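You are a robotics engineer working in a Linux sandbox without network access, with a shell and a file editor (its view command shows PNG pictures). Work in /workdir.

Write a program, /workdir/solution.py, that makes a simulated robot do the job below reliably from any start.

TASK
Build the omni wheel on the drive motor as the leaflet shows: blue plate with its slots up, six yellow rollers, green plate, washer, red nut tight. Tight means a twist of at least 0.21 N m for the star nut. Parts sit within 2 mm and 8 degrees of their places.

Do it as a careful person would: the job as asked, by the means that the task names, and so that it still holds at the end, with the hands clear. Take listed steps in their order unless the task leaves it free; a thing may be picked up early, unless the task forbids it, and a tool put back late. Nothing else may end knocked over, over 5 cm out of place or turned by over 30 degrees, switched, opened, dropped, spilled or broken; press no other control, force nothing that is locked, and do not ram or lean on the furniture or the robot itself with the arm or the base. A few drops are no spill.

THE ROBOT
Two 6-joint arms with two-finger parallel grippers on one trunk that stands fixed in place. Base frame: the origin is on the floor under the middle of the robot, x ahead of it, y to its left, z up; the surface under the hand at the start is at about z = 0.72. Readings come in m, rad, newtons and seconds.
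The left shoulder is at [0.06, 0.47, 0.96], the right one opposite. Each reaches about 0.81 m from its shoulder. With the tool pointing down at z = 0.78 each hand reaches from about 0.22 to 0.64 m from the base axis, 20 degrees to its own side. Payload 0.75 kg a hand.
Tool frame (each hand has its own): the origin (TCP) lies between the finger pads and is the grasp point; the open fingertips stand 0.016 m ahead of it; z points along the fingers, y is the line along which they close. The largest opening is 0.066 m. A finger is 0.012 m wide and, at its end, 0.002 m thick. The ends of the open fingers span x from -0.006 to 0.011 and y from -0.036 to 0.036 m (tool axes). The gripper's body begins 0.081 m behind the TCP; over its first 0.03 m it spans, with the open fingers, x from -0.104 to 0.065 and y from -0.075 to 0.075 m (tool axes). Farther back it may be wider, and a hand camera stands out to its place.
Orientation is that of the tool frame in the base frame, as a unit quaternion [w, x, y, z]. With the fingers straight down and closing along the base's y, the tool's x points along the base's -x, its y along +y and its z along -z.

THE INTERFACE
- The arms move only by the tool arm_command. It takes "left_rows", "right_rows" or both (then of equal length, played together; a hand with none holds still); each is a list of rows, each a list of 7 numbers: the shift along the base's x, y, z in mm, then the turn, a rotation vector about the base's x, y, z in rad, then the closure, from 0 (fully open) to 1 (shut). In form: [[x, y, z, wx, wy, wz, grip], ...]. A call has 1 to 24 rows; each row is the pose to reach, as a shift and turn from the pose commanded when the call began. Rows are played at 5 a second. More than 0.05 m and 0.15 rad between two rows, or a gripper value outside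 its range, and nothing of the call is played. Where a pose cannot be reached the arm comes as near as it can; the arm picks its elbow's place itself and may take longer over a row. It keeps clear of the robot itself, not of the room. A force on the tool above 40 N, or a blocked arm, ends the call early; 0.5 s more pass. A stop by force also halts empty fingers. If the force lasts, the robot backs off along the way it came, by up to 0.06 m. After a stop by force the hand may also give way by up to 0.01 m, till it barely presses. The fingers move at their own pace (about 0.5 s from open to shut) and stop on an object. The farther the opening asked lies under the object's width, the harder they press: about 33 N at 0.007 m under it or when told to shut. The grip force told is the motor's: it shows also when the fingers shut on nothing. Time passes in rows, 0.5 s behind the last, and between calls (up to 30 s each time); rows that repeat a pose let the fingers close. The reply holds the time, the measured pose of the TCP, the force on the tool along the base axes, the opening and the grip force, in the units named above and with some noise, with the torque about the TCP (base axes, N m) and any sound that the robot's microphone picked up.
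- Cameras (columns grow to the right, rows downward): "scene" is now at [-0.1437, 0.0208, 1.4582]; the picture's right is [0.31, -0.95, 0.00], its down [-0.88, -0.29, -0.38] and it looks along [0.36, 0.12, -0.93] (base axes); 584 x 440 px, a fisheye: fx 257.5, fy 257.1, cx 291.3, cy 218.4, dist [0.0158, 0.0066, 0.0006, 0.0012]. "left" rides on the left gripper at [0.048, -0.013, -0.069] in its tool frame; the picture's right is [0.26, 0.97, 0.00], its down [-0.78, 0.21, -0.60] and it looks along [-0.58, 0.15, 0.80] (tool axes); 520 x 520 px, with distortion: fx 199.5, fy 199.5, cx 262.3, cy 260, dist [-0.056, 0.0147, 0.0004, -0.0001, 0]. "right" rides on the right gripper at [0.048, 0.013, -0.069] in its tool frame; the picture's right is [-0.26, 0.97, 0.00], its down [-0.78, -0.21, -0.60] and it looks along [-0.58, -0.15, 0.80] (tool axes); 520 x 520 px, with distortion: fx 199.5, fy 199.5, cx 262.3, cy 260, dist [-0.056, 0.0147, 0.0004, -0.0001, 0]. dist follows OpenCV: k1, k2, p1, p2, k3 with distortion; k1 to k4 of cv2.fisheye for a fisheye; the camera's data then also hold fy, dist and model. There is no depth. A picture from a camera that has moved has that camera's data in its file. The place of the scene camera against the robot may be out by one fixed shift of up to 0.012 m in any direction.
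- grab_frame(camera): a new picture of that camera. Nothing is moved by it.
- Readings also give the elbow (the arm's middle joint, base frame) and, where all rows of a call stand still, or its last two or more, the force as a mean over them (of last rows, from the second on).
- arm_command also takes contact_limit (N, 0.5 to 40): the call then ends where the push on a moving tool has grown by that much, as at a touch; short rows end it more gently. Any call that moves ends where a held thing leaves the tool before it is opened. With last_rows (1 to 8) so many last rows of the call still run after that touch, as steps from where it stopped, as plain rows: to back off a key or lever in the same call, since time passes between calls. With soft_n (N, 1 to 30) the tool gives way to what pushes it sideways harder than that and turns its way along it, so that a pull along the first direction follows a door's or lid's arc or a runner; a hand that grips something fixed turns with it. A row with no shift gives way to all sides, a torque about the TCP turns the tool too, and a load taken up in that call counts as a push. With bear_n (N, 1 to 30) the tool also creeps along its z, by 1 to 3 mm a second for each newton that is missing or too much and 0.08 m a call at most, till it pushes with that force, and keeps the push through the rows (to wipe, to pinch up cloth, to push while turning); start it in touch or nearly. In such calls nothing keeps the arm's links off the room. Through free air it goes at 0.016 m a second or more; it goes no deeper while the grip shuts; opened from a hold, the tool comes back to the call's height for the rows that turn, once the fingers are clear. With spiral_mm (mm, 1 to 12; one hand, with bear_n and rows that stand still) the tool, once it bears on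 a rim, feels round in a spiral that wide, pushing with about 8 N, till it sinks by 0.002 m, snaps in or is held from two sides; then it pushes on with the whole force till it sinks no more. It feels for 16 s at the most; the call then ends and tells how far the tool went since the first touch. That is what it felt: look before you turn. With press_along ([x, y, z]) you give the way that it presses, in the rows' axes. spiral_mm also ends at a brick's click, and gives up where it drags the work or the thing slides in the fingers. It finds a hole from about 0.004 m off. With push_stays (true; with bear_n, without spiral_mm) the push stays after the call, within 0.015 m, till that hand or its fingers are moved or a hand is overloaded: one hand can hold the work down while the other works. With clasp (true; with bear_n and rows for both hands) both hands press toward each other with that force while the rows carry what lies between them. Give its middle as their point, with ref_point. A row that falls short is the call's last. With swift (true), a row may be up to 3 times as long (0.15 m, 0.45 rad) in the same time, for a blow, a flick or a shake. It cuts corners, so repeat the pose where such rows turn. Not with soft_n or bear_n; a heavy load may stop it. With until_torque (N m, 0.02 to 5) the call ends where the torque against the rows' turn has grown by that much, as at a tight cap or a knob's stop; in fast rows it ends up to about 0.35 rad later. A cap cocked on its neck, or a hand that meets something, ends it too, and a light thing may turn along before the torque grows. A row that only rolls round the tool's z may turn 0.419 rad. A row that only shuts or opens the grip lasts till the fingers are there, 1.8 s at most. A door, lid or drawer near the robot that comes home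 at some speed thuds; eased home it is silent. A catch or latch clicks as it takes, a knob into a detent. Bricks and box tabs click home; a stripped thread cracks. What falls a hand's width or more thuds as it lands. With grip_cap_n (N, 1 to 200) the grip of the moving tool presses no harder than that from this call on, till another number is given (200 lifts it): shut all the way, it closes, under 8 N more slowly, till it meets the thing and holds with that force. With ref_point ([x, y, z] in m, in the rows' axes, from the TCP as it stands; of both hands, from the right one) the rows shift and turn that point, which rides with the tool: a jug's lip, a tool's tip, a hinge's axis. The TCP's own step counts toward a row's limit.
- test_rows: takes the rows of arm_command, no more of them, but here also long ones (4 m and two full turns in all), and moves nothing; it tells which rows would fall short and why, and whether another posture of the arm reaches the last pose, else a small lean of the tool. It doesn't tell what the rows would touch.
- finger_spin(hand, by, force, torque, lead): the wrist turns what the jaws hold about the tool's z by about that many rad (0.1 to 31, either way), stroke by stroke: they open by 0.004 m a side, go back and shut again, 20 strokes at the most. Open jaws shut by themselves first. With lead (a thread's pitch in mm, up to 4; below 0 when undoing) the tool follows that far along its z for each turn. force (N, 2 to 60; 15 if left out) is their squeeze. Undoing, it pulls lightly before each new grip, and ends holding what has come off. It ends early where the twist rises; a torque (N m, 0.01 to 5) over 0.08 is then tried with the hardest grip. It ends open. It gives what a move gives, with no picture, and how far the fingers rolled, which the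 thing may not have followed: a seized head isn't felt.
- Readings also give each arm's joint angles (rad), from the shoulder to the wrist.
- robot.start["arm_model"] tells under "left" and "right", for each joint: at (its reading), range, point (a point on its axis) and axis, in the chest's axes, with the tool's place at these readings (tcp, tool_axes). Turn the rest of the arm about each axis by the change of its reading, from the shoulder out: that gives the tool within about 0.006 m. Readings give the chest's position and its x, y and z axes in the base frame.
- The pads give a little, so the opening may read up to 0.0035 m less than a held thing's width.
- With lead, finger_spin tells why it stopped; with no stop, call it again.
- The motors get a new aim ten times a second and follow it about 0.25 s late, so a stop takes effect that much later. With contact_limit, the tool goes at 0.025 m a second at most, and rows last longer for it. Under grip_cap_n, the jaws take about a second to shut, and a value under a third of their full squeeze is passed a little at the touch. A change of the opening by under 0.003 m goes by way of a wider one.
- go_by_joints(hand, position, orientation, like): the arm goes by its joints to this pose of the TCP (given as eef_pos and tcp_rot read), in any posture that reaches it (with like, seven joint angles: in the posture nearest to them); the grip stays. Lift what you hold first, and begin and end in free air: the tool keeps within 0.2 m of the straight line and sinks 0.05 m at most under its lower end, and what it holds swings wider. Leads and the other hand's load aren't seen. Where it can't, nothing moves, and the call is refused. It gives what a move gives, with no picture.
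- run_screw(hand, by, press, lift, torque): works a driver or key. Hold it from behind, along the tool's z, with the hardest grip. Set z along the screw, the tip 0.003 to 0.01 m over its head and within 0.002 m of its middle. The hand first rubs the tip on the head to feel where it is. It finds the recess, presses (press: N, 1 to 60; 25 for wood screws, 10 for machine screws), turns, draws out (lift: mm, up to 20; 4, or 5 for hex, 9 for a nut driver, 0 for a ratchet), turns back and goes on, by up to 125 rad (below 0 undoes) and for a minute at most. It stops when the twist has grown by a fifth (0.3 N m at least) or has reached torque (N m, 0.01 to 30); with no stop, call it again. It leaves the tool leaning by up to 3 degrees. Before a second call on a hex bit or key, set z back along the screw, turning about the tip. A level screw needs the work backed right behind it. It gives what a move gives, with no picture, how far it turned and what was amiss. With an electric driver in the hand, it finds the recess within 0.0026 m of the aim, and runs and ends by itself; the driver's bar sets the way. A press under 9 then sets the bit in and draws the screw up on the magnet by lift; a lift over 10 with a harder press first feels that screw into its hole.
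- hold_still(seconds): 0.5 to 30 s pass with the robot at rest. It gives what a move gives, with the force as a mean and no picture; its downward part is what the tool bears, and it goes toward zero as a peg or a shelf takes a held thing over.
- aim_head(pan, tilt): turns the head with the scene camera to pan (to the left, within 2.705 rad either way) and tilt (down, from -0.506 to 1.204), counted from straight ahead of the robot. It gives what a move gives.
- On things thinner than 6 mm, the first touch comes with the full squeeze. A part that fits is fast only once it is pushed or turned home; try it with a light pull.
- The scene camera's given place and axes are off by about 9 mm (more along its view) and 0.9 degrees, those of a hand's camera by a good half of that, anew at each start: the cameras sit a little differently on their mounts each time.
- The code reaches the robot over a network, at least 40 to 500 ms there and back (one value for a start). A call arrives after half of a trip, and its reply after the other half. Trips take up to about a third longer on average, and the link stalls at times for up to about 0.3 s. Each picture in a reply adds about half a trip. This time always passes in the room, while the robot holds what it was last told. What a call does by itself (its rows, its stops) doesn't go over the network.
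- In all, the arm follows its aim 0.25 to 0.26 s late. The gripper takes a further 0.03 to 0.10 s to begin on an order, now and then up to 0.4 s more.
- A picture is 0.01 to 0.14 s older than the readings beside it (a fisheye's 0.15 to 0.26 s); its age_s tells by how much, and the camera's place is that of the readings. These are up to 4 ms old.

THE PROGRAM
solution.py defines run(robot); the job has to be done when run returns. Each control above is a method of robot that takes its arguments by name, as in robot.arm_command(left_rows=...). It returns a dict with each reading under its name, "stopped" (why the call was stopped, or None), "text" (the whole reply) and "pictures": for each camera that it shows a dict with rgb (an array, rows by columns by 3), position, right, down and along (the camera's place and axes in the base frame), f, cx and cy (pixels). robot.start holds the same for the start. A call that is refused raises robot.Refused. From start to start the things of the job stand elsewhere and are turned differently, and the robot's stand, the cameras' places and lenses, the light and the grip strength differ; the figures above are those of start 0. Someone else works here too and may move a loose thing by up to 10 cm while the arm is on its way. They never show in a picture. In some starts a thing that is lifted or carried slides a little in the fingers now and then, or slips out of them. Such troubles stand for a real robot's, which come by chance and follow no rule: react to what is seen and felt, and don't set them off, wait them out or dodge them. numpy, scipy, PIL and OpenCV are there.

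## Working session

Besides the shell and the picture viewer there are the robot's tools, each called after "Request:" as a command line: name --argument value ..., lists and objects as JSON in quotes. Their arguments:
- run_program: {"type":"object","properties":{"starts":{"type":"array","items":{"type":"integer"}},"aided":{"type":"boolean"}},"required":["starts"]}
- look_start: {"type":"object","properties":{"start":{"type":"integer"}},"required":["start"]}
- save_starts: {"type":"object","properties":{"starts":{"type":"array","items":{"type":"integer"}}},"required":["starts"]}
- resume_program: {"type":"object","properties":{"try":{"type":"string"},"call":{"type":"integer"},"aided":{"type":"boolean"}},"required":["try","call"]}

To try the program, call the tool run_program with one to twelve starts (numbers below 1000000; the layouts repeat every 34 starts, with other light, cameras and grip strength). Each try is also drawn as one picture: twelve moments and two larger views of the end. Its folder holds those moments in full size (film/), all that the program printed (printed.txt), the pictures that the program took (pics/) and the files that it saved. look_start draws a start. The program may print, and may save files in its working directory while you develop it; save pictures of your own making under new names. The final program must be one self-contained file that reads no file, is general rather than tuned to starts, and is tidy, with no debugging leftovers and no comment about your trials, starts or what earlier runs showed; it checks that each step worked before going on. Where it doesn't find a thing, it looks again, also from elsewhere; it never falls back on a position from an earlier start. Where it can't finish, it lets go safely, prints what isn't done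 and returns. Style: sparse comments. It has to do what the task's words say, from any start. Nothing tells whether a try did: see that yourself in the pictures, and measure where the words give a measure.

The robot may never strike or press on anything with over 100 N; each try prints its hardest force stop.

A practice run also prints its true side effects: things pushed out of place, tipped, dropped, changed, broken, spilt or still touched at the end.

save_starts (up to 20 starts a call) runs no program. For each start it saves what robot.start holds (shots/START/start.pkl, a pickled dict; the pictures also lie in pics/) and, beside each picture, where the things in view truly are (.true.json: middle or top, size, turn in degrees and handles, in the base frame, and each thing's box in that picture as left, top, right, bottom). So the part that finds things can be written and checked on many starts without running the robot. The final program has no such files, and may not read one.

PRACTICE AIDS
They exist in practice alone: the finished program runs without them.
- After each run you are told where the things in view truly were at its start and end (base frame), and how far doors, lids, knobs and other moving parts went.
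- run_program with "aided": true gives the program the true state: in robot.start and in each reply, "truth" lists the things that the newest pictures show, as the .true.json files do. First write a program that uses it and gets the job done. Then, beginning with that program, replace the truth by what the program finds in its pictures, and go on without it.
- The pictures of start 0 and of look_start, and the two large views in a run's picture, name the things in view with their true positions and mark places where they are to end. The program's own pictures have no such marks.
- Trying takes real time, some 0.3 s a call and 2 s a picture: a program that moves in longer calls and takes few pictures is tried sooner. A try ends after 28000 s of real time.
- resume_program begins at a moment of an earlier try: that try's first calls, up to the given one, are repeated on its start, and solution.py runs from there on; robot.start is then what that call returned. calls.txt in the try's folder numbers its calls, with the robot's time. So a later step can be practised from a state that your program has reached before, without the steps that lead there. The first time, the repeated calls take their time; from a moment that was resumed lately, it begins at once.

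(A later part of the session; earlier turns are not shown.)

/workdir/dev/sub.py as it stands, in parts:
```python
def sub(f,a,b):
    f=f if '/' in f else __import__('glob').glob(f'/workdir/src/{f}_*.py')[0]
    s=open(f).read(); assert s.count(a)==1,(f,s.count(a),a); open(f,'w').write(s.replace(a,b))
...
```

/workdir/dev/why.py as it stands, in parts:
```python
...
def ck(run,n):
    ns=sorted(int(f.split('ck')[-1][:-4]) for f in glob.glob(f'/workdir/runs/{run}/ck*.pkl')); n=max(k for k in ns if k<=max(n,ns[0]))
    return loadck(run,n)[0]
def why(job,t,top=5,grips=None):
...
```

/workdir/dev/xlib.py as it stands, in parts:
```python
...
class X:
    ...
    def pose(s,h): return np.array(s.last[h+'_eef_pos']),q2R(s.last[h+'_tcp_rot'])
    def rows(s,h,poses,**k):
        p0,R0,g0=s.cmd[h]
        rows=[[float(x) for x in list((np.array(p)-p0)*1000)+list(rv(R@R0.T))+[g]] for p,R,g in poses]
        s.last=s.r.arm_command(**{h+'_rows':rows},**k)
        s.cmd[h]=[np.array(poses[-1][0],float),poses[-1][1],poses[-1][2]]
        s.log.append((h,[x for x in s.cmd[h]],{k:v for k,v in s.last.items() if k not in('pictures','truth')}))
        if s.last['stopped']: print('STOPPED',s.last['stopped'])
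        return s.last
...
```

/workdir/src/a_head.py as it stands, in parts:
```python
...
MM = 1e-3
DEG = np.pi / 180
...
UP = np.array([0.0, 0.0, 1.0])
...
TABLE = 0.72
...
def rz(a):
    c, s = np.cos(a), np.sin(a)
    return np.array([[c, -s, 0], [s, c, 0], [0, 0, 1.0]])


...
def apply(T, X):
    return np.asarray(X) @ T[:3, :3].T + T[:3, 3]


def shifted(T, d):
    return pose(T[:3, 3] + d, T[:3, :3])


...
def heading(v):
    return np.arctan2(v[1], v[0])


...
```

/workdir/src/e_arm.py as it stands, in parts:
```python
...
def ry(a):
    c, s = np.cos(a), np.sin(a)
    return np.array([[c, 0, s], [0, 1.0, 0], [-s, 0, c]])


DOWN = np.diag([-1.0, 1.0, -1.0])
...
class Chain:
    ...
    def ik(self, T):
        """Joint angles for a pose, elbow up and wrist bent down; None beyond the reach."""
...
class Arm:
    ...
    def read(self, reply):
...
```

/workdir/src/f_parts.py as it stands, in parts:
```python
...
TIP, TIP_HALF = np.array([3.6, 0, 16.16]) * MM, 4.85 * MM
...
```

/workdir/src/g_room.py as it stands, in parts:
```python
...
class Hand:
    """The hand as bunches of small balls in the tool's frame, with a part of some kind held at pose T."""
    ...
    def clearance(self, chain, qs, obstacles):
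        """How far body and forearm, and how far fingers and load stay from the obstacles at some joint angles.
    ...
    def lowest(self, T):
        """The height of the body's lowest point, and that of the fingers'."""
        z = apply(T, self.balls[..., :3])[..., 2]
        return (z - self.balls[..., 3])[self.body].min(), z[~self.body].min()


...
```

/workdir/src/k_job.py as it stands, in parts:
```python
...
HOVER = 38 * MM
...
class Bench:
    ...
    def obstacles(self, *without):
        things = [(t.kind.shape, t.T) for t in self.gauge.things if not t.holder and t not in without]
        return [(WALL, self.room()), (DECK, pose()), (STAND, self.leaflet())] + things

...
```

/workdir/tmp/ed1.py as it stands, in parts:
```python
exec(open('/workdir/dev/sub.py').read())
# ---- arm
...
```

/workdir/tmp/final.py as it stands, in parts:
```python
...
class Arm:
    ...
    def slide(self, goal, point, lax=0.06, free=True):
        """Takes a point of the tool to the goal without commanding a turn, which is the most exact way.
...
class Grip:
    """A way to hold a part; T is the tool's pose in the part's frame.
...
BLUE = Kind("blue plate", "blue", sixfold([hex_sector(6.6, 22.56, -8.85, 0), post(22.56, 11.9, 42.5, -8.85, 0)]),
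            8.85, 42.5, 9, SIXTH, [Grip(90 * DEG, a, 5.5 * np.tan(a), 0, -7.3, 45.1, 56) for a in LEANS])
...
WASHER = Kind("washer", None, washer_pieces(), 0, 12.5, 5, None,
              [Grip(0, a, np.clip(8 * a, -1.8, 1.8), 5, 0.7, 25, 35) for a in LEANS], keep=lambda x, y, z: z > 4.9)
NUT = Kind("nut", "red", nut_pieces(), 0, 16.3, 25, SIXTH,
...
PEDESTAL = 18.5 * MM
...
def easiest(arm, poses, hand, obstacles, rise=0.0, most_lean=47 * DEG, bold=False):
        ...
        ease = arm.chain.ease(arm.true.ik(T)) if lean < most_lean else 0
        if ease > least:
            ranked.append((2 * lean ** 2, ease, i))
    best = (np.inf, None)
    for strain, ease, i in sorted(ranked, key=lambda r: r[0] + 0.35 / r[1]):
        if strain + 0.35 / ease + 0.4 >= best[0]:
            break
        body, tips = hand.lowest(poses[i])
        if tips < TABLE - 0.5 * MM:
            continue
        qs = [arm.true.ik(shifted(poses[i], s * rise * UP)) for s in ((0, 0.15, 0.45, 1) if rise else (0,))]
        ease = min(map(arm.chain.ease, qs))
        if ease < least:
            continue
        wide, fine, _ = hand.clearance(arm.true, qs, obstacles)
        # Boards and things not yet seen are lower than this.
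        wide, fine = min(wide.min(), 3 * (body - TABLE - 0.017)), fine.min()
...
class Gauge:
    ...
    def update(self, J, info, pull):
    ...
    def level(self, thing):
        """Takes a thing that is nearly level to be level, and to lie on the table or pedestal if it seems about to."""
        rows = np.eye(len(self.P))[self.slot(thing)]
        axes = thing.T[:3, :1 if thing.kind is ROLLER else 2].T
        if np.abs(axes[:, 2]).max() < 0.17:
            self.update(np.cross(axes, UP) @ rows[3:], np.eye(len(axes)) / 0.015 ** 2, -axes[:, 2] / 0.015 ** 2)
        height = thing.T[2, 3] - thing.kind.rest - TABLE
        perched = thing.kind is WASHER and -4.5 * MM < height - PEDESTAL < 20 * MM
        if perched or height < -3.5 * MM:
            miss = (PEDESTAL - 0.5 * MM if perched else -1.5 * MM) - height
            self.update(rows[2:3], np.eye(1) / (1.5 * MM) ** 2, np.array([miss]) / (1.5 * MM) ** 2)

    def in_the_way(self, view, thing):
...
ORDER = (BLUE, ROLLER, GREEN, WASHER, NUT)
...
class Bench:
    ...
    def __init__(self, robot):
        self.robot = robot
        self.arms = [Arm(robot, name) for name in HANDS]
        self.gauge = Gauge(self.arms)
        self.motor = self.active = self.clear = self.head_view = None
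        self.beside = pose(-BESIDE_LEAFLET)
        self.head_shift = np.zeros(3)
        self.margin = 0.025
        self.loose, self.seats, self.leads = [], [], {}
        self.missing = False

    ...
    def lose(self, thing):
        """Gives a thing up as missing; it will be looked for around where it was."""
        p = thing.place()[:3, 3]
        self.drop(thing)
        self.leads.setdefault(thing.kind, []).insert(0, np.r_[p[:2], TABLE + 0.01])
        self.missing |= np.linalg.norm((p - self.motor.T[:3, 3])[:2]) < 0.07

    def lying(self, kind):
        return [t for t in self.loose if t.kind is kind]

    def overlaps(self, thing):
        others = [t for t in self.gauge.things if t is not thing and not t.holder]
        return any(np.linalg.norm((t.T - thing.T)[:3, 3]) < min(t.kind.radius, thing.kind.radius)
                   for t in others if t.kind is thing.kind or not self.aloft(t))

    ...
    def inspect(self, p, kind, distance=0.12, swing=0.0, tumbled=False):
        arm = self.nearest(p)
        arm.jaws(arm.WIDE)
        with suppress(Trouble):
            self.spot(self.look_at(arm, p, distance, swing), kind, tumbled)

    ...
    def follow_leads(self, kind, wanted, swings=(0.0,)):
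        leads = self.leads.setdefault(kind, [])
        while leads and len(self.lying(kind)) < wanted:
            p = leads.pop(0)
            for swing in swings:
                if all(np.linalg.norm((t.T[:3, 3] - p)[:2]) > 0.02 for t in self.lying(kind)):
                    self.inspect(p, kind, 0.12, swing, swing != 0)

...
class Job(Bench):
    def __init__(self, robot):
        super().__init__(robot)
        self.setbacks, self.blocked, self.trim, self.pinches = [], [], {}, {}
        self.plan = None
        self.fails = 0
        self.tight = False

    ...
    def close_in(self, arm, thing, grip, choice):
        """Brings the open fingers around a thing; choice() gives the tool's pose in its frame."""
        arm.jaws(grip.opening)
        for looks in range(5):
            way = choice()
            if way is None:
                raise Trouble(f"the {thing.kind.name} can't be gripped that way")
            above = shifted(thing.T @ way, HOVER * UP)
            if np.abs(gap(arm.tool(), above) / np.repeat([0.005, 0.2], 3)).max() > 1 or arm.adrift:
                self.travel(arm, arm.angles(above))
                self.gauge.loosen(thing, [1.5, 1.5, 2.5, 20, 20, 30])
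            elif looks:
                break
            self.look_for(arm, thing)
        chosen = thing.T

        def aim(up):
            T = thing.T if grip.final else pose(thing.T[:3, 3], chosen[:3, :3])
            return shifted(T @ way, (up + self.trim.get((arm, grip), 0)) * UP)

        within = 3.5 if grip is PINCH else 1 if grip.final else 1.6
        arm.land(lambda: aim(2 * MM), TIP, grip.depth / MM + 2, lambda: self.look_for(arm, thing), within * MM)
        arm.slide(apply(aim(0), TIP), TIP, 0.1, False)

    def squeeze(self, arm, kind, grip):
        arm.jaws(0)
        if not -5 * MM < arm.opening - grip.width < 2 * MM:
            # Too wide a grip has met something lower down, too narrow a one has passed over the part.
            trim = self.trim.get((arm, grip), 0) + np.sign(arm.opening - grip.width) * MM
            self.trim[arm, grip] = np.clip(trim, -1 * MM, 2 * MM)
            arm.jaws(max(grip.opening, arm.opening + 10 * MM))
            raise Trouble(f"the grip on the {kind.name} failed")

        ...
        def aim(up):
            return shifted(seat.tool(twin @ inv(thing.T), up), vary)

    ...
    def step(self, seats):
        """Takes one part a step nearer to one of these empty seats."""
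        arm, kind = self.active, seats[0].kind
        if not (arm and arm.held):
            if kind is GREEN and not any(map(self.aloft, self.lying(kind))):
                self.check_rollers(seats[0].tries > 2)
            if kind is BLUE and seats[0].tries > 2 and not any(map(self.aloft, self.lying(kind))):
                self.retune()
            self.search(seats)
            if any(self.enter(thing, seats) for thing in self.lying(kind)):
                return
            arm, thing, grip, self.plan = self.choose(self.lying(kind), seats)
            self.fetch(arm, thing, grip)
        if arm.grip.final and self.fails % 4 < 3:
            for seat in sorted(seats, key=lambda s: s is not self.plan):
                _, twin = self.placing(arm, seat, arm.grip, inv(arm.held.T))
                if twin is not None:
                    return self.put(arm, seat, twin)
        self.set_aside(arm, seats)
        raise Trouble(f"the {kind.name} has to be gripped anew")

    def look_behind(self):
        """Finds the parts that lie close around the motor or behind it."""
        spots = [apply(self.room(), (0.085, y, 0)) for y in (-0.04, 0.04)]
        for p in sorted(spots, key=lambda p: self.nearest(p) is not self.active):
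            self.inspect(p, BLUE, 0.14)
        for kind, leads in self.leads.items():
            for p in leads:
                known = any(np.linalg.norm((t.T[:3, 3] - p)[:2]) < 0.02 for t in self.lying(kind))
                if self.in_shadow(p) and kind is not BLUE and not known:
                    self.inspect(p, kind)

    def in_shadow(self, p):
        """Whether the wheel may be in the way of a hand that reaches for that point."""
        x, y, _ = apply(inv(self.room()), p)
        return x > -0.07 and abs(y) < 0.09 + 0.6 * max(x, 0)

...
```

```bash
cd /workdir; cat > tmp/w.py <<'E'
exec(open('/workdir/dev/why.py').read())
def pinch2(arm, P, obstacles, rise, axis, lim, opening, floor=0.017):
    hand, dice = Hand(opening), np.random.default_rng(0)
    def tool(x):
        R = rz(x[0]) @ ry(-x[1]) @ rz(x[2]) @ DOWN
        return pose(P - R @ (TIP + [5 * MM * np.sin(x[3]), 0, -2 * MM]), R)
    def room(x):
        T = tool(x)
        qs = [arm.true.ik(shifted(T, s * rise * UP)) for s in (0, 0.4, 1)]
        body, tips = hand.lowest(T)
        least = min(0.2 * (min(map(arm.chain.ease, qs)) - 0.025), tips - TABLE + 3 * MM, body - TABLE - floor,
                    0.05 * (lim - abs(T[:3, 1] @ axis)))
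        if least < -0.02:
            return least - 1
        wide, fine, _ = hand.clearance(arm.true, qs, obstacles)
        return min(least, wide.min(), fine.min() + 2 * MM)
    def climb(x, step):
        best = room(x)
        for k in range(450):
            y = x + dice.normal(size=4) * [1, 0.5, 1, 5] * step * 0.993 ** k
            best, x = max((best, x), (room(y), y), key=lambda b: b[0])
        return best, tool(x), x
    toward = heading(P - arm.true.shoulder)
    starts = sorted(dice.uniform([toward - 1.3, 0, -3.2, -1], [toward + 1.3, 1.2, 3.2, 1], (4000, 4)), key=room)
    return max((climb(x, 0.15) for x in starts[-6:]), key=lambda b: b[0]),toward
for n in (29,362):
    job=ck('027_start73',n)
    for a in job.arms:
      for floor in (0.017,0.006):
        (r,T,x),tw=pinch2(a,np.array([0.625,0.0366,0.7386]),job.obstacles(),HOVER,UP,0.35,0.038,floor)
        print(n,a.name,floor,round(r*1e3,1),(x-[tw,0,0,0])/DEG)
E
python3 tmp/w.py; python3 - <<'E'
import pickle,glob,numpy as np
# how far did the other person move things
for f in sorted(glob.glob('/workdir/runs/019*/log.pkl')+glob.glob('/workdir/runs/02[01237]*/log.pkl')):
    F,C=pickle.load(open(f,'rb')); last={}; 
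    for n,name,k,r in C:
        t=r.get('truth')
        if not t or name!='grab_frame': continue
        t=t['things'] if isinstance(t,dict) else t
        for x in t:
            if x['name'] in('star nut','cover plate','plate holder','roller holder','wheel leaflet'):
                p=np.array(x['centre']); q=last.get(x['name'])
                if q is not None and np.linalg.norm(p-q)>0.015 and (abs(p[2]-q[2])<0.002) and (p[2]<0.74 or 'leaf' in x['name']): print(f[14:-8],n,x['name'],q,p,round(np.linalg.norm(p-q),3),[round(np.hypot(p[0]-.06,p[1]-y),3) for y in(.47,-.47)])
                last[x['name']]=p
E
```

```text
29 left 0.017 -12.4 [  25.9248   45.2555 -122.9116  100.1813]
29 left 0.006 -12.4 [  25.9248   45.2555 -122.9116  100.1813]
29 right 0.017 -1020.4 [  -5.5815   57.3049 -125.5962   72.0183]
29 right 0.006 -1020.5 [  -5.1923   57.1672 -120.7281   64.5042]
362 left 0.017 -15.8 [  23.8764   43.9744 -115.7429   70.0231]
362 left 0.006 -15.8 [  23.8764   43.9744 -115.7429   70.0231]
362 right 0.017 -1022.4 [ 4.9931 66.9612 33.0982 85.7037]
362 right 0.006 -1022.0 [  2.8423  56.6386 143.622   77.3262]
020_start21 92 wheel leaflet [0.542 0.253 0.853] [0.526 0.265 0.853] 0.02 [np.float64(0.509), np.float64(0.87)]
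020_start21 96 roller holder [0.355 0.15  0.726] [0.326 0.143 0.726] 0.03 [np.float64(0.422), np.float64(0.668)]
020_start21 99 roller holder [0.326 0.143 0.726] [0.281 0.109 0.726] 0.056 [np.float64(0.423), np.float64(0.62)]
021_start17 436 star nut [ 0.481 -0.465  0.732] [ 0.495 -0.406  0.732] 0.061 [np.float64(0.978), np.float64(0.44)]
021_start27 341 cover plate [ 0.526 -0.186  0.728] [ 0.488 -0.246  0.728] 0.071 [np.float64(0.834), np.float64(0.483)]
027_start73 28 star nut [ 0.602 -0.02   0.732] [0.632 0.031 0.732] 0.059 [np.float64(0.721), np.float64(0.76)]
```

```bash
cd /workdir; cat dev/sub.py; cat > tmp/ed.py <<'E'
exec(open('/workdir/dev/sub.py').read())
sub('f',"Grip(0, a, np.clip(8 * a, -1.8, 1.8), 5, 0.7, 25, 35)","Grip(0, a, 5 * a, 5, 0.7, 25, 35)")
sub('g',"if tips < TABLE - 0.5 * MM:","if tips < TABLE - 2.5 * MM:")
sub('h','''        perched = thing.kind is WASHER and -4.5 * MM < height - PEDESTAL < 20 * MM
        if perched or height < -3.5 * MM:
            miss = (PEDESTAL - 0.5 * MM if perched else -1.5 * MM) - height
            self.update(rows[2:3], np.eye(1) / (1.5 * MM) ** 2, np.array([miss]) / (1.5 * MM) ** 2)
''','''        if thing.kind is WASHER and -4.5 * MM < height - PEDESTAL < 20 * MM:
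            miss = PEDESTAL - 0.5 * MM - height
        elif thing.kind is WASHER and height < 5.5 * MM:
            miss = -height
        elif height < -3.5 * MM:
            miss = -1.5 * MM - height
        else:
            return
        self.update(rows[2:3], np.eye(1) / (1.5 * MM) ** 2, np.array([miss]) / (1.5 * MM) ** 2)
''')
sub('k','''            return shifted(T @ way, (up + self.trim.get((arm, grip), 0)) * UP)
''','''            return shifted(T @ way, (up + self.trim[arm, thing.kind, grip.final]) * UP)
''')
sub('k','''        arm.slide(apply(aim(0), TIP), TIP, 0.1, False)
''','''        # The washer is so low that the fingers had better touch what it lies on than pass over it.
        arm.slide(apply(aim(-2 * MM * (thing.kind is WASHER)), TIP), TIP, 0.1, False)
''')
sub('k','''            trim = self.trim.get((arm, grip), 0) + np.sign(arm.opening - grip.width) * MM
            self.trim[arm, grip] = np.clip(trim, -1 * MM, 2 * MM)
''','''            case = arm, kind, grip.final
            self.trim[case] = np.clip(self.trim[case] + np.sign(arm.opening - grip.width) * MM, -1.5 * MM, 2 * MM)
''')
sub('k',"self.setbacks, self.blocked, self.trim, self.pinches = [], [], {}, {}","self.setbacks, self.blocked, self.trim, self.pinches = [], [], defaultdict(float), {}")
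sub('k','''            self.inspect(p, BLUE, 0.14)
        for kind, leads in self.leads.items():
            for p in leads:
                known = any(np.linalg.norm((t.T[:3, 3] - p)[:2]) < 0.02 for t in self.lying(kind))
                if self.in_shadow(p) and kind is not BLUE and not known:
                    self.inspect(p, kind)
''','''            self.inspect(p, BLUE, 0.14)
''')
sub('k','''        if not (arm and arm.held):
            hard = []
''','''        if not (arm and arm.held):
            for kind in ORDER[1:]:
                leads = self.leads[kind]
                self.leads[kind] = [p for p in leads if not self.in_shadow(p)]
                for p in filter(self.in_shadow, leads):
                    if not self.knows(kind, p):
                        self.inspect(p, kind)
            hard = []
''')
sub('k','''                if all(np.linalg.norm((t.T[:3, 3] - p)[:2]) > 0.02 for t in self.lying(kind)):
''','''                if not self.knows(kind, p):
''')
sub('k','''    def overlaps(self, thing):
''','''    def knows(self, kind, p):
        return any(np.linalg.norm((t.T[:3, 3] - p)[:2]) < 0.02 for t in self.lying(kind))

    def overlaps(self, thing):
''')
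sub('k',"self.loose, self.seats, self.leads = [], [], {}","self.loose, self.seats, self.leads = [], [], defaultdict(list)")
sub('k',"self.leads.setdefault(thing.kind, []).insert(","self.leads[thing.kind].insert(")
sub('k',"leads = self.leads.setdefault(kind, [])","leads = self.leads[kind]")
E
python3 tmp/ed.py; sed -n 1,40p src/a_head.py; cat src/z_run.py; cat dev/final.py; cat dev/mk.sh
```

```text
def sub(f,a,b):
    f=f if '/' in f else __import__('glob').glob(f'/workdir/src/{f}_*.py')[0]
    s=open(f).read(); assert s.count(a)==1,(f,s.count(a),a); open(f,'w').write(s.replace(a,b))
def cut(f,a,b,new):
    """replace from a up to (not including) b; b=None: to the end"""
    f=f if '/' in f else __import__('glob').glob(f'/workdir/src/{f}_*.py')[0]
    s=open(f).read(); i=s.index(a); j=s.index(b,i) if b else len(s); open(f,'w').write(s[:i]+new+s[j:])
"""Builds the omni wheel on the drive motor: blue plate, six rollers, green plate, washer, nut."""
import copy
from contextlib import suppress
from itertools import islice, product

import cv2
import numpy as np
from scipy import ndimage
from scipy.optimize import linear_sum_assignment
from scipy.spatial import ConvexHull
from scipy.spatial.transform import Rotation

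MM = 1e-3
DEG = np.pi / 180
SIXTH = np.pi / 3
UP = np.array([0.0, 0.0, 1.0])
HANDS = ("left", "right")
TABLE = 0.72


# ---------------------------------------------------------------- rigid motions

def rot(v):
    return Rotation.from_rotvec(v).as_matrix()


def rotvec(R):
    return Rotation.from_matrix(R).as_rotvec()


def rz(a):
    c, s = np.cos(a), np.sin(a)
    return np.array([[c, -s, 0], [s, c, 0], [0, 0, 1.0]])


def pose(p=(0, 0, 0), R=None):
    T = np.eye(4)
    T[:3, 3] = p
    if R is not None:
        T[:3, :3] = R
def run(robot):
    job = Job(robot)
    try:
        job.build()
    except Exception as reason:
        print(f"Giving up: {reason}.")
    try:
        job.persist(job.withdraw)
    except Hopeless as reason:
        print(f"The hands are not clear: {reason}.")
    print("The wheel is built and its nut is tight." if job.tight else f"Not done: {job.undone()}.")
import ast,glob,re,sys,builtins
src=''.join(open(f).read() for f in sorted(glob.glob('/workdir/src/*.py')))
lines=src.split('\n'); drop=set()
isL=lambda n:isinstance(n,ast.Expr) and isinstance(n.value,ast.Call) and getattr(n.value.func,'id','')=='L'
for n in ast.walk(ast.parse(src)):
    if isL(n) or (isinstance(n,ast.If) and not n.orelse and all(map(isL,n.body))): drop|=set(range(n.lineno-1,n.end_lineno))
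out='\n'.join(l.rstrip() for i,l in enumerate(lines) if i not in drop)
out=re.sub(r'\n+(?=(# -{20}|def run\())','\n\n\n',out).rstrip()+'\n'
out=re.sub(r'\n{4,}','\n\n\n',out)
tree=ast.parse(out)
words=re.findall(r'[A-Za-z_]\w*',out)
import collections; C=collections.Counter(words)
defs={n.name for n in ast.walk(tree) if isinstance(n,(ast.FunctionDef,ast.ClassDef))}|{n.id for n in ast.walk(tree) if isinstance(n,ast.Name) and isinstance(n.ctx,ast.Store)}|{n.attr for n in ast.walk(tree) if isinstance(n,ast.Attribute) and isinstance(n.ctx,ast.Store)}|{a.arg for n in ast.walk(tree) if isinstance(n,ast.arguments) for a in n.args+n.kwonlyargs+[x for x in (n.vararg,n.kwarg) if x]}|{a.asname or a.name for n in ast.walk(tree) if isinstance(n,(ast.Import,ast.ImportFrom)) for a in n.names}|{n.name for n in ast.walk(tree) if isinstance(n,ast.ExceptHandler) and n.name}
print('once:',[d for d in defs if C[d]==1])
print('undefined:',{n.id for n in ast.walk(tree) if isinstance(n,ast.Name)}-defs-set(dir(builtins)))
for f in ast.walk(tree):
    if isinstance(f,ast.FunctionDef):
        st={n.id for n in ast.walk(f) if isinstance(n,ast.Name) and isinstance(n.ctx,ast.Store)}|{a.arg for a in f.args.args}; ld={n.id for n in ast.walk(f) if isinstance(n,ast.Name) and isinstance(n.ctx,ast.Load)}
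        if st-ld-{'_','self'}: print('unused in',f.name,st-ld-{'_','self'})
print('long:',[i+1 for i,l in enumerate(out.split('\n')) if len(l)>120],'lines',out.count('\n'))
open(sys.argv[1] if len(sys.argv)>1 else '/workdir/solution.py','w').write(out)
# dev/mk.sh [exp.py|-] [runfolder call]
cd /workdir; cat $(ls src/*.py | grep -v z_run) dev/xl.py > solution.py
if [ -n "$1" ] && [ "$1" != "-" ]; then cat $1 >> solution.py; fi
if [ -n "$2" ]; then python3 -c "
import base64,zlib;print('_RESUME=($3,',base64.b64encode(zlib.compress(open('runs/$2/ck$3.pkl','rb').read())),')')" >> solution.py; else echo "_RESUME=None" >> solution.py; fi
python3 -m py_compile solution.py; date
```

```bash
cd /workdir; for s in 69 71 75 78 84 87 90 93 94 97; do echo "== $s"; grep "firm\|stroke " runs/027_start$s/log.txt | tail -5 | cut -c1-130; done; cat src/i_scene.py
```

```text
== 69
 659  1384 firm -13.8 0.32 0.0271 [3.9, -5.8, 1.3]
 660  1386 firm -16.8 0.4 0.0271 [5.3, -7.3, 2.2]
 661  1388 firm -19.4 0.36 0.0271 [2.7, -6.4, 2.6]
 662  1389 firm -22.2 0.43 0.0271 [1.0, -3.0, 1.1]
 662  1389 stroke 37 61 -22.2 height 0.15 0.0271 [-0.03, -0.25, 0.43] [1.0, -3.0, 1.1] False True
== 71
 565  1162 firm -16.9 0.28 0.027 [-4.1, 1.7, 3.2]
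 566  1164 firm -19.7 0.37 0.027 [-4.0, 2.2, 3.8]
 567  1166 firm -22.6 0.41 0.027 [-4.3, 1.5, 3.1]
 568  1167 firm -25.1 0.47 0.027 [-4.9, 1.5, 3.7]
 568  1167 stroke 7 121 -25.1 height -0.12 0.027 [-0.09, -0.11, 0.47] [-4.9, 1.5, 3.7] False True
== 75
 567  1001 firm -57.8 0.37 0.027 [6.2, 5.0, 0.8]
 568  1002 firm -60.9 0.37 0.0271 [3.0, 1.5, -3.6]
 569  1004 firm -63.3 0.43 0.0271 [-2.4, -4.3, 1.5]
 570  1005 firm -66.3 0.52 0.0271 [-5.5, -8.1, 0.6]
 570  1005 stroke 19 120 -66.3 height -0.16 0.0271 [0.02, -0.02, 0.52] [-5.5, -8.1, 0.6] False True
== 78
 529   939 firm -64.0 0.37 0.0277 [-5.1, -6.9, 1.3]
 530   941 firm -66.5 0.41 0.0278 [-4.6, -5.6, 3.3]
 531   942 firm -69.3 0.37 0.0274 [-3.4, -4.8, 2.2]
 532   944 firm -72.0 0.55 0.0274 [-4.2, -6.4, 0.8]
 532   944 stroke 19 121 -72.0 height 0.49 0.0274 [-0.2, -0.14, 0.55] [-4.2, -6.4, 0.8] False True
== 84
 582  1165 firm -73.0 0.34 0.0272 [-6.0, -5.9, 0.0]
 583  1167 firm -75.7 0.32 0.0272 [-0.6, -1.0, 3.2]
 584  1168 firm -78.3 0.38 0.0272 [-2.5, -4.2, 2.3]
 585  1170 firm -81.2 0.48 0.0272 [-2.8, -3.9, 1.7]
 585  1170 stroke 20 121 -81.2 height -0.06 0.0272 [-0.2, 0.05, 0.48] [-2.8, -3.9, 1.7] False True
== 87
 696  1198 firm -5.3 0.23 0.0271 [10.7, 7.0, -1.5]
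 697  1199 firm -8.1 0.24 0.0271 [10.1, 5.4, -0.5]
 698  1201 firm -16.6 0.2 0.0271 [9.2, 4.3, -2.1]
 699  1202 firm -24.8 0.57 0.0271 [6.5, 3.5, -4.4]
 699  1202 stroke 38 61 -24.8 height 0.21 0.0271 [0.08, -0.13, 0.57] [6.5, 3.5, -4.4] False True
== 90
 548  1157 firm -7.9 0.22 0.0273 [4.9, -5.7, 0.6]
 549  1159 firm -17.1 0.23 0.0274 [3.3, -5.4, 0.5]
 550  1161 firm -25.5 0.36 0.0274 [2.6, -4.5, 0.2]
 551  1162 firm -28.3 0.49 0.0274 [5.1, -6.0, 0.2]
 551  1162 stroke 19 121 -28.3 height 0.4 0.0274 [0.07, -0.05, 0.49] [5.1, -6.0, 0.2] False True
== 93
 550  1095 firm -53.4 0.29 0.0271 [6.5, 5.0, 2.6]
 551  1097 firm -55.7 0.28 0.0271 [6.2, 5.6, 1.2]
 552  1098 firm -58.7 0.36 0.0271 [6.0, 7.2, 1.9]
 553  1100 firm -61.6 0.42 0.0271 [6.6, 5.7, 0.3]
 553  1100 stroke 19 119 -61.6 height 0.27 0.0271 [-0.13, 0.07, 0.42] [6.6, 5.7, 0.3] False True
== 94
 645  1201 firm -16.3 0.34 0.0272 [4.9, -5.3, -0.5]
 646  1202 firm -19.4 0.34 0.0272 [5.4, -5.8, -1.9]
 647  1204 firm -22.1 0.42 0.0272 [4.6, -4.5, -1.3]
 648  1205 firm -25.3 0.46 0.0272 [5.3, -5.5, -1.3]
 648  1205 stroke 19 121 -25.3 height -0.05 0.0272 [0.03, 0.12, 0.46] [5.3, -5.5, -1.3] False True
== 97
 552  1070 firm -35.4 0.32 0.0271 [0.8, 0.3, 1.9]
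 553  1072 firm -38.1 0.39 0.0271 [6.3, 5.6, 2.1]
 554  1073 firm -40.9 0.43 0.0271 [4.4, 3.3, 1.5]
 555  1075 firm -44.1 0.5 0.0271 [5.0, 2.6, 0.4]
 555  1075 stroke 19 120 -44.1 height -0.52 0.0271 [0.12, 0.2, 0.5] [5.0, 2.6, 0.4] False True
# ---------------------------------------------------------------- finding things

LEAFLET = Shape([box((0, -210, 0), (1, 210, 300))], 4 * MM, creases=True)
# Coloured drawings on the leaflet: mm to the right of its middle, and up from its lower edge.
DRAWINGS = {"blue": [(-49, 216), (-18, 254)],
            "yellow": [(87, 254), (-194, 26), (-111, 26), (177, 60), (117, 60)],
            "green": [(152, 218), (186, 251), (-153, 22), (48, 95)],
            "red": [(-16, 123), (-51, 91), (48, 113), (147, 60)]}
BESIDE_LEAFLET = np.array([-0.087, -0.288, 0])


def find_leaflet(view):
    """The pose on the table under the leaflet's middle, and a score for it from 0 to 1."""
    spots = [(cv2.GaussianBlur(cv2.dilate(view.colour(name), np.ones((3, 3))), (0, 0), 1.5),
              apply(LEAFLET_FACE, np.array([(0, -u, v) for u, v in at]) * MM)) for name, at in DRAWINGS.items()]
    feet = np.stack(np.meshgrid(np.arange(0.3, 0.85, 0.008), np.arange(-0.5, 0.9, 0.008), [TABLE]), -1).reshape(-1, 1, 3)
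    best = (0.0, None)
    for yaw in np.arange(-12, 13, 3) * DEG:
        score = sum(np.sqrt(view.sample(image, view.pixels(feet + at @ rz(yaw).T))).mean(1) for image, at in spots) / 4
        best = max(best, (score.max(), pose(feet[score.argmax(), 0], rz(yaw))), key=lambda b: b[0])
    score, leaflet = best
    if leaflet is None:
        return None, 0.0
    T = inv(view.T) @ leaflet @ LEAFLET_FACE
    back = np.kron(np.eye(2), view.T[:3, :3].T)
    firm = back @ np.diag(np.array([0.03, 0.02, 0.02, 0.012, 0.012, 0.05]) ** -2) @ back.T
    leaflet = view.T @ fit_shape(view, LEAFLET, T, None, (), (T, firm), (5, 4, 3, 2, 2)).T @ inv(LEAFLET_FACE)
    return pose(leaflet[:3, 3], rz(heading(leaflet[:3, 0]))), score


def place_leaflet(views, T):
    """Shifts and turns the leaflet on the table till its edges lie on those in the hands' pictures."""
    corners = np.array([(0, -210, 300), (0, -210, 0), (0, 210, 0), (0, 210, 300)]) * MM
    rim = np.vstack([np.linspace(a, b, 32)[1:-1] for a, b in zip(corners, corners[1:])])
    outward = np.repeat([[0, -1, 0], [0, 0, -1], [0, 1, 0]], 30, 0)
    for step, count in ((3 * MM, 9), (1 * MM, 3)):
        X = apply(LEAFLET_FACE, rim + outward * np.array([-1.8, -0.6, 0.6, 1.8])[:, None, None] * max(step, 2 * MM))
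        shifts = np.mgrid[-count:count + 1, -count:count + 1, 0:1].reshape(3, -1).T * step
        tries = []
        for a in np.arange(-count, count + 1) * step / 0.24:
            turned, score = T @ pose(R=rz(a)), 0
            for view in views:
                P = apply(inv(view.T), apply(turned, X) + shifts[:, None, None])
                uv = view.project(P)
                c = np.log(view.sample(view.rgb, uv) + 20)
                seen = (view.inside(uv) & (P[..., 2] > 0.03) & (c.mean(-1) > np.log(60))).all(1)
                inner, outer = c[:, :2], c[:, 2:]
                rise = np.linalg.norm((inner - outer).mean(1), axis=-1) - np.linalg.norm(np.ptp(inner, axis=1), axis=-1)
                score = score + (np.clip(rise, 0, 0.2) * seen).sum(1)
            tries.append((score.max(), shifted(turned, shifts[score.argmax()])))
        T = max(tries, key=lambda t: t[0])[1]
    return T


def find_motor(view, leaflet):
    """The motor's place in the head's picture."""
    near = apply(leaflet, BESIDE_LEAFLET)
    _, T = max((slide_outline(view, MOTOR.shape, inv(view.T) @ pose(near, rz(a * DEG)), None, (), 16)
                for a in range(-8, 9, 4)), key=lambda t: t[0])
    return view.on_level(view.pixels(apply(view.T @ T, 0.03 * UP)), TABLE + 0.03) - 0.03 * UP


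def on_table(room, X, margin=0.0):
    x, y = np.moveaxis(apply(inv(room), X)[..., :2], -1, 0)
    return (x > TABLE_X[0] + margin) & (x < TABLE_X[1] - margin) & (y > TABLE_Y[0] + margin) & (y < TABLE_Y[1] - margin)


def bare_table(view, room):
    """Points on the table, and how far each lies from anything else that the picture shows."""
    step = 4 * MM
    x, y = np.meshgrid(np.arange(*TABLE_X, step), np.arange(*TABLE_Y, step))
    X = apply(room, np.dstack([x, y, 0 * x]))
    c = np.log(view.sample(view.rgb, view.pixels(X)) + 15)
    c -= np.median(c, (0, 1))
    light = c.mean(-1)
    bare = (np.ptp(c, axis=-1) < 0.17) & (np.abs(light) < 0.6) & (np.hypot(*np.gradient(light)) < 0.06)
    return X.reshape(-1, 3), step * ndimage.distance_transform_edt(np.pad(bare, 1))[1:-1, 1:-1].ravel()


def in_view(view, X, covers, behind=0.004):
    """Which points are seen past all covers, these being shapes and their poses in the base frame."""
    X, ok = apply(inv(view.T), X), np.ones(len(X), bool)
    for shape, T in covers:
        ok[ok] = shape.reach_from_camera(inv(view.T) @ T, unit(X[ok])) > np.linalg.norm(X[ok], axis=1) + behind
    return ok


def sightings(view, kind, room, covers, strength=0.45):
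    """Middles of the patches of a part's colour that lie on the table, the most like it first."""
    level = TABLE + kind.height / 2 + 0.004
    image = view.colour(kind.colour)
    v, u = np.nonzero(image > strength)
    rays = view.rays(np.c_[u, v])
    X = view.on_level(np.c_[u, v], level)
    ok = on_table(room, X, -0.03)
    ok[ok] = in_view(view, X[ok], covers)
    mask = np.zeros(image.shape, np.uint8)
    mask[v[ok], u[ok]] = 1
    labels = ndimage.label(cv2.dilate(mask, np.ones((3, 3))))[0][v[ok], u[ok]]
    X, found = X[ok], []
    # Each pixel's share of the area as seen from the front.
    area = ((X - view.T[:3, 3]) ** 2).sum(1) / view.f.prod() * (1 if view.fisheye else rays[ok, 2] ** 3)
    whole = min(1.7 * kind.radius ** 2, 2600 * MM ** 2)
    for label in np.unique(labels):
        points, size = X[labels == label], area[labels == label].sum() / whole
        if size < 0.15:
            continue
        count = int(np.clip(round(size + 0.1), 1, 6)) if kind is ROLLER else 1
        along = np.linalg.svd(points - points.mean(0), full_matrices=False)[2][0]
        for part in np.array_split(points[np.argsort(points @ along)], count):
            found.append((abs(np.log(size / count)), part.mean(0)))
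    return [p for _, p in sorted(found, key=lambda f: f[0])]


def plastic(view, uv):
    return sum(view.sample(view.colour(name), uv) for name in HUES)


def wheel_sightings(view, kind, room, covers):
    """The place on top of the wheel, if any, that has a patch of a part's colour."""
    x, y = np.mgrid[-44:45:2, -44:45:2].reshape(2, -1) * MM
    X = apply(room, np.c_[x, y, np.full(len(x), 0.1)])
    uv = view.pixels(X)
    like = view.sample(view.colour(kind.colour), uv) if kind.colour else 1 - plastic(view, uv)
    like = like * (np.hypot(x, y) < 0.043) * in_view(view, X, covers, 0.1)
    score = ndimage.gaussian_filter(like.reshape(45, 45), 4, mode="constant").ravel()
    return [X[score.argmax()]] if score.max() > 0.3 else []


def is_washer(view, T, facing_by):
    """Whether a ring at pose T, in the camera's frame, shows its face that much and isn't one of the coloured parts."""
    uv = view.project(apply(T, prism(ring(8.6, 24), 5, 5)))
    return -unit(T[:3, 3]) @ T[:3, 2] > facing_by and plastic(view, uv).mean() < 0.25


def is_wooden(view, T):
    """Whether a ring like the washer at pose T has the colour of the wooden holder around it."""
    def warmth(radius, z):
        c = view.sample(view.balanced(), view.pixels(apply(T, prism(ring(radius, 24), z, z))))
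        return (c[:, 0] - c[:, 2]) / (c.max(1) + 12)

    return np.median(warmth(8.6, 5)) > max(0.18, np.percentile(warmth(19, 0), 70) - 0.03)


def washer_sightings(view, room, covers):
    """Places on the table where the picture shows a ring of the washer's size, the clearest first."""
    step, found = 0.8 * MM, []
    g = np.arange(-0.16, 0.16, step)
    x, y = np.meshgrid(g[200 - 22:200 + 23], g[200 - 22:200 + 23])
    r = np.hypot(x, y)
    rings = [np.exp(-0.5 * ((r - radius) / (0.6 * MM)) ** 2) for radius in (WASHER.radius, 4.6 * MM)]
    rings = [(w / w.sum() * np.exp(-2j * np.arctan2(y, x))).astype(np.complex64) for w in rings]
    for level in TABLE + np.array([5, 15, 24]) * MM:
        X = view.on_level(view.size * [0.5, 0.38], level) + np.dstack([*np.meshgrid(g, g), np.zeros((len(g),) * 2)])
        uv = view.pixels(X)
        image = cv2.GaussianBlur(np.log(view.sample(view.rgb, uv) + 30), (0, 0), 0.9)
        dy, dx = np.gradient(image, axis=(0, 1))
        # Edge directions doubled, so that dark on light counts as light on dark does.
        edges = ((dx + 1j * dy) ** 2).sum(-1)
        edges = (edges / (np.abs(edges) + 0.04 ** 2)).astype(np.complex64)
        outer, inner = (cv2.filter2D(edges.real, -1, w.real) - cv2.filter2D(edges.imag, -1, w.imag) for w in rings)
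        coloured = cv2.filter2D(plastic(view, uv), -1, (r < 0.011) / (r < 0.011).sum())
        score = np.minimum(outer, inner) * view.inside(uv, 10) * on_table(room, X) * (coloured < 0.3)
        peaks = np.argwhere((score == ndimage.maximum_filter(score, 25)) & (score > 0.2))
        found += [(score[i, j] + outer[i, j], X[i, j] - WASHER.height / 2 * UP) for i, j in peaks
                  if in_view(view, X[i, j][None], covers, -0.02)[0]]
    return [p for _, p in sorted(found, key=lambda f: -f[0])[:4]]
```

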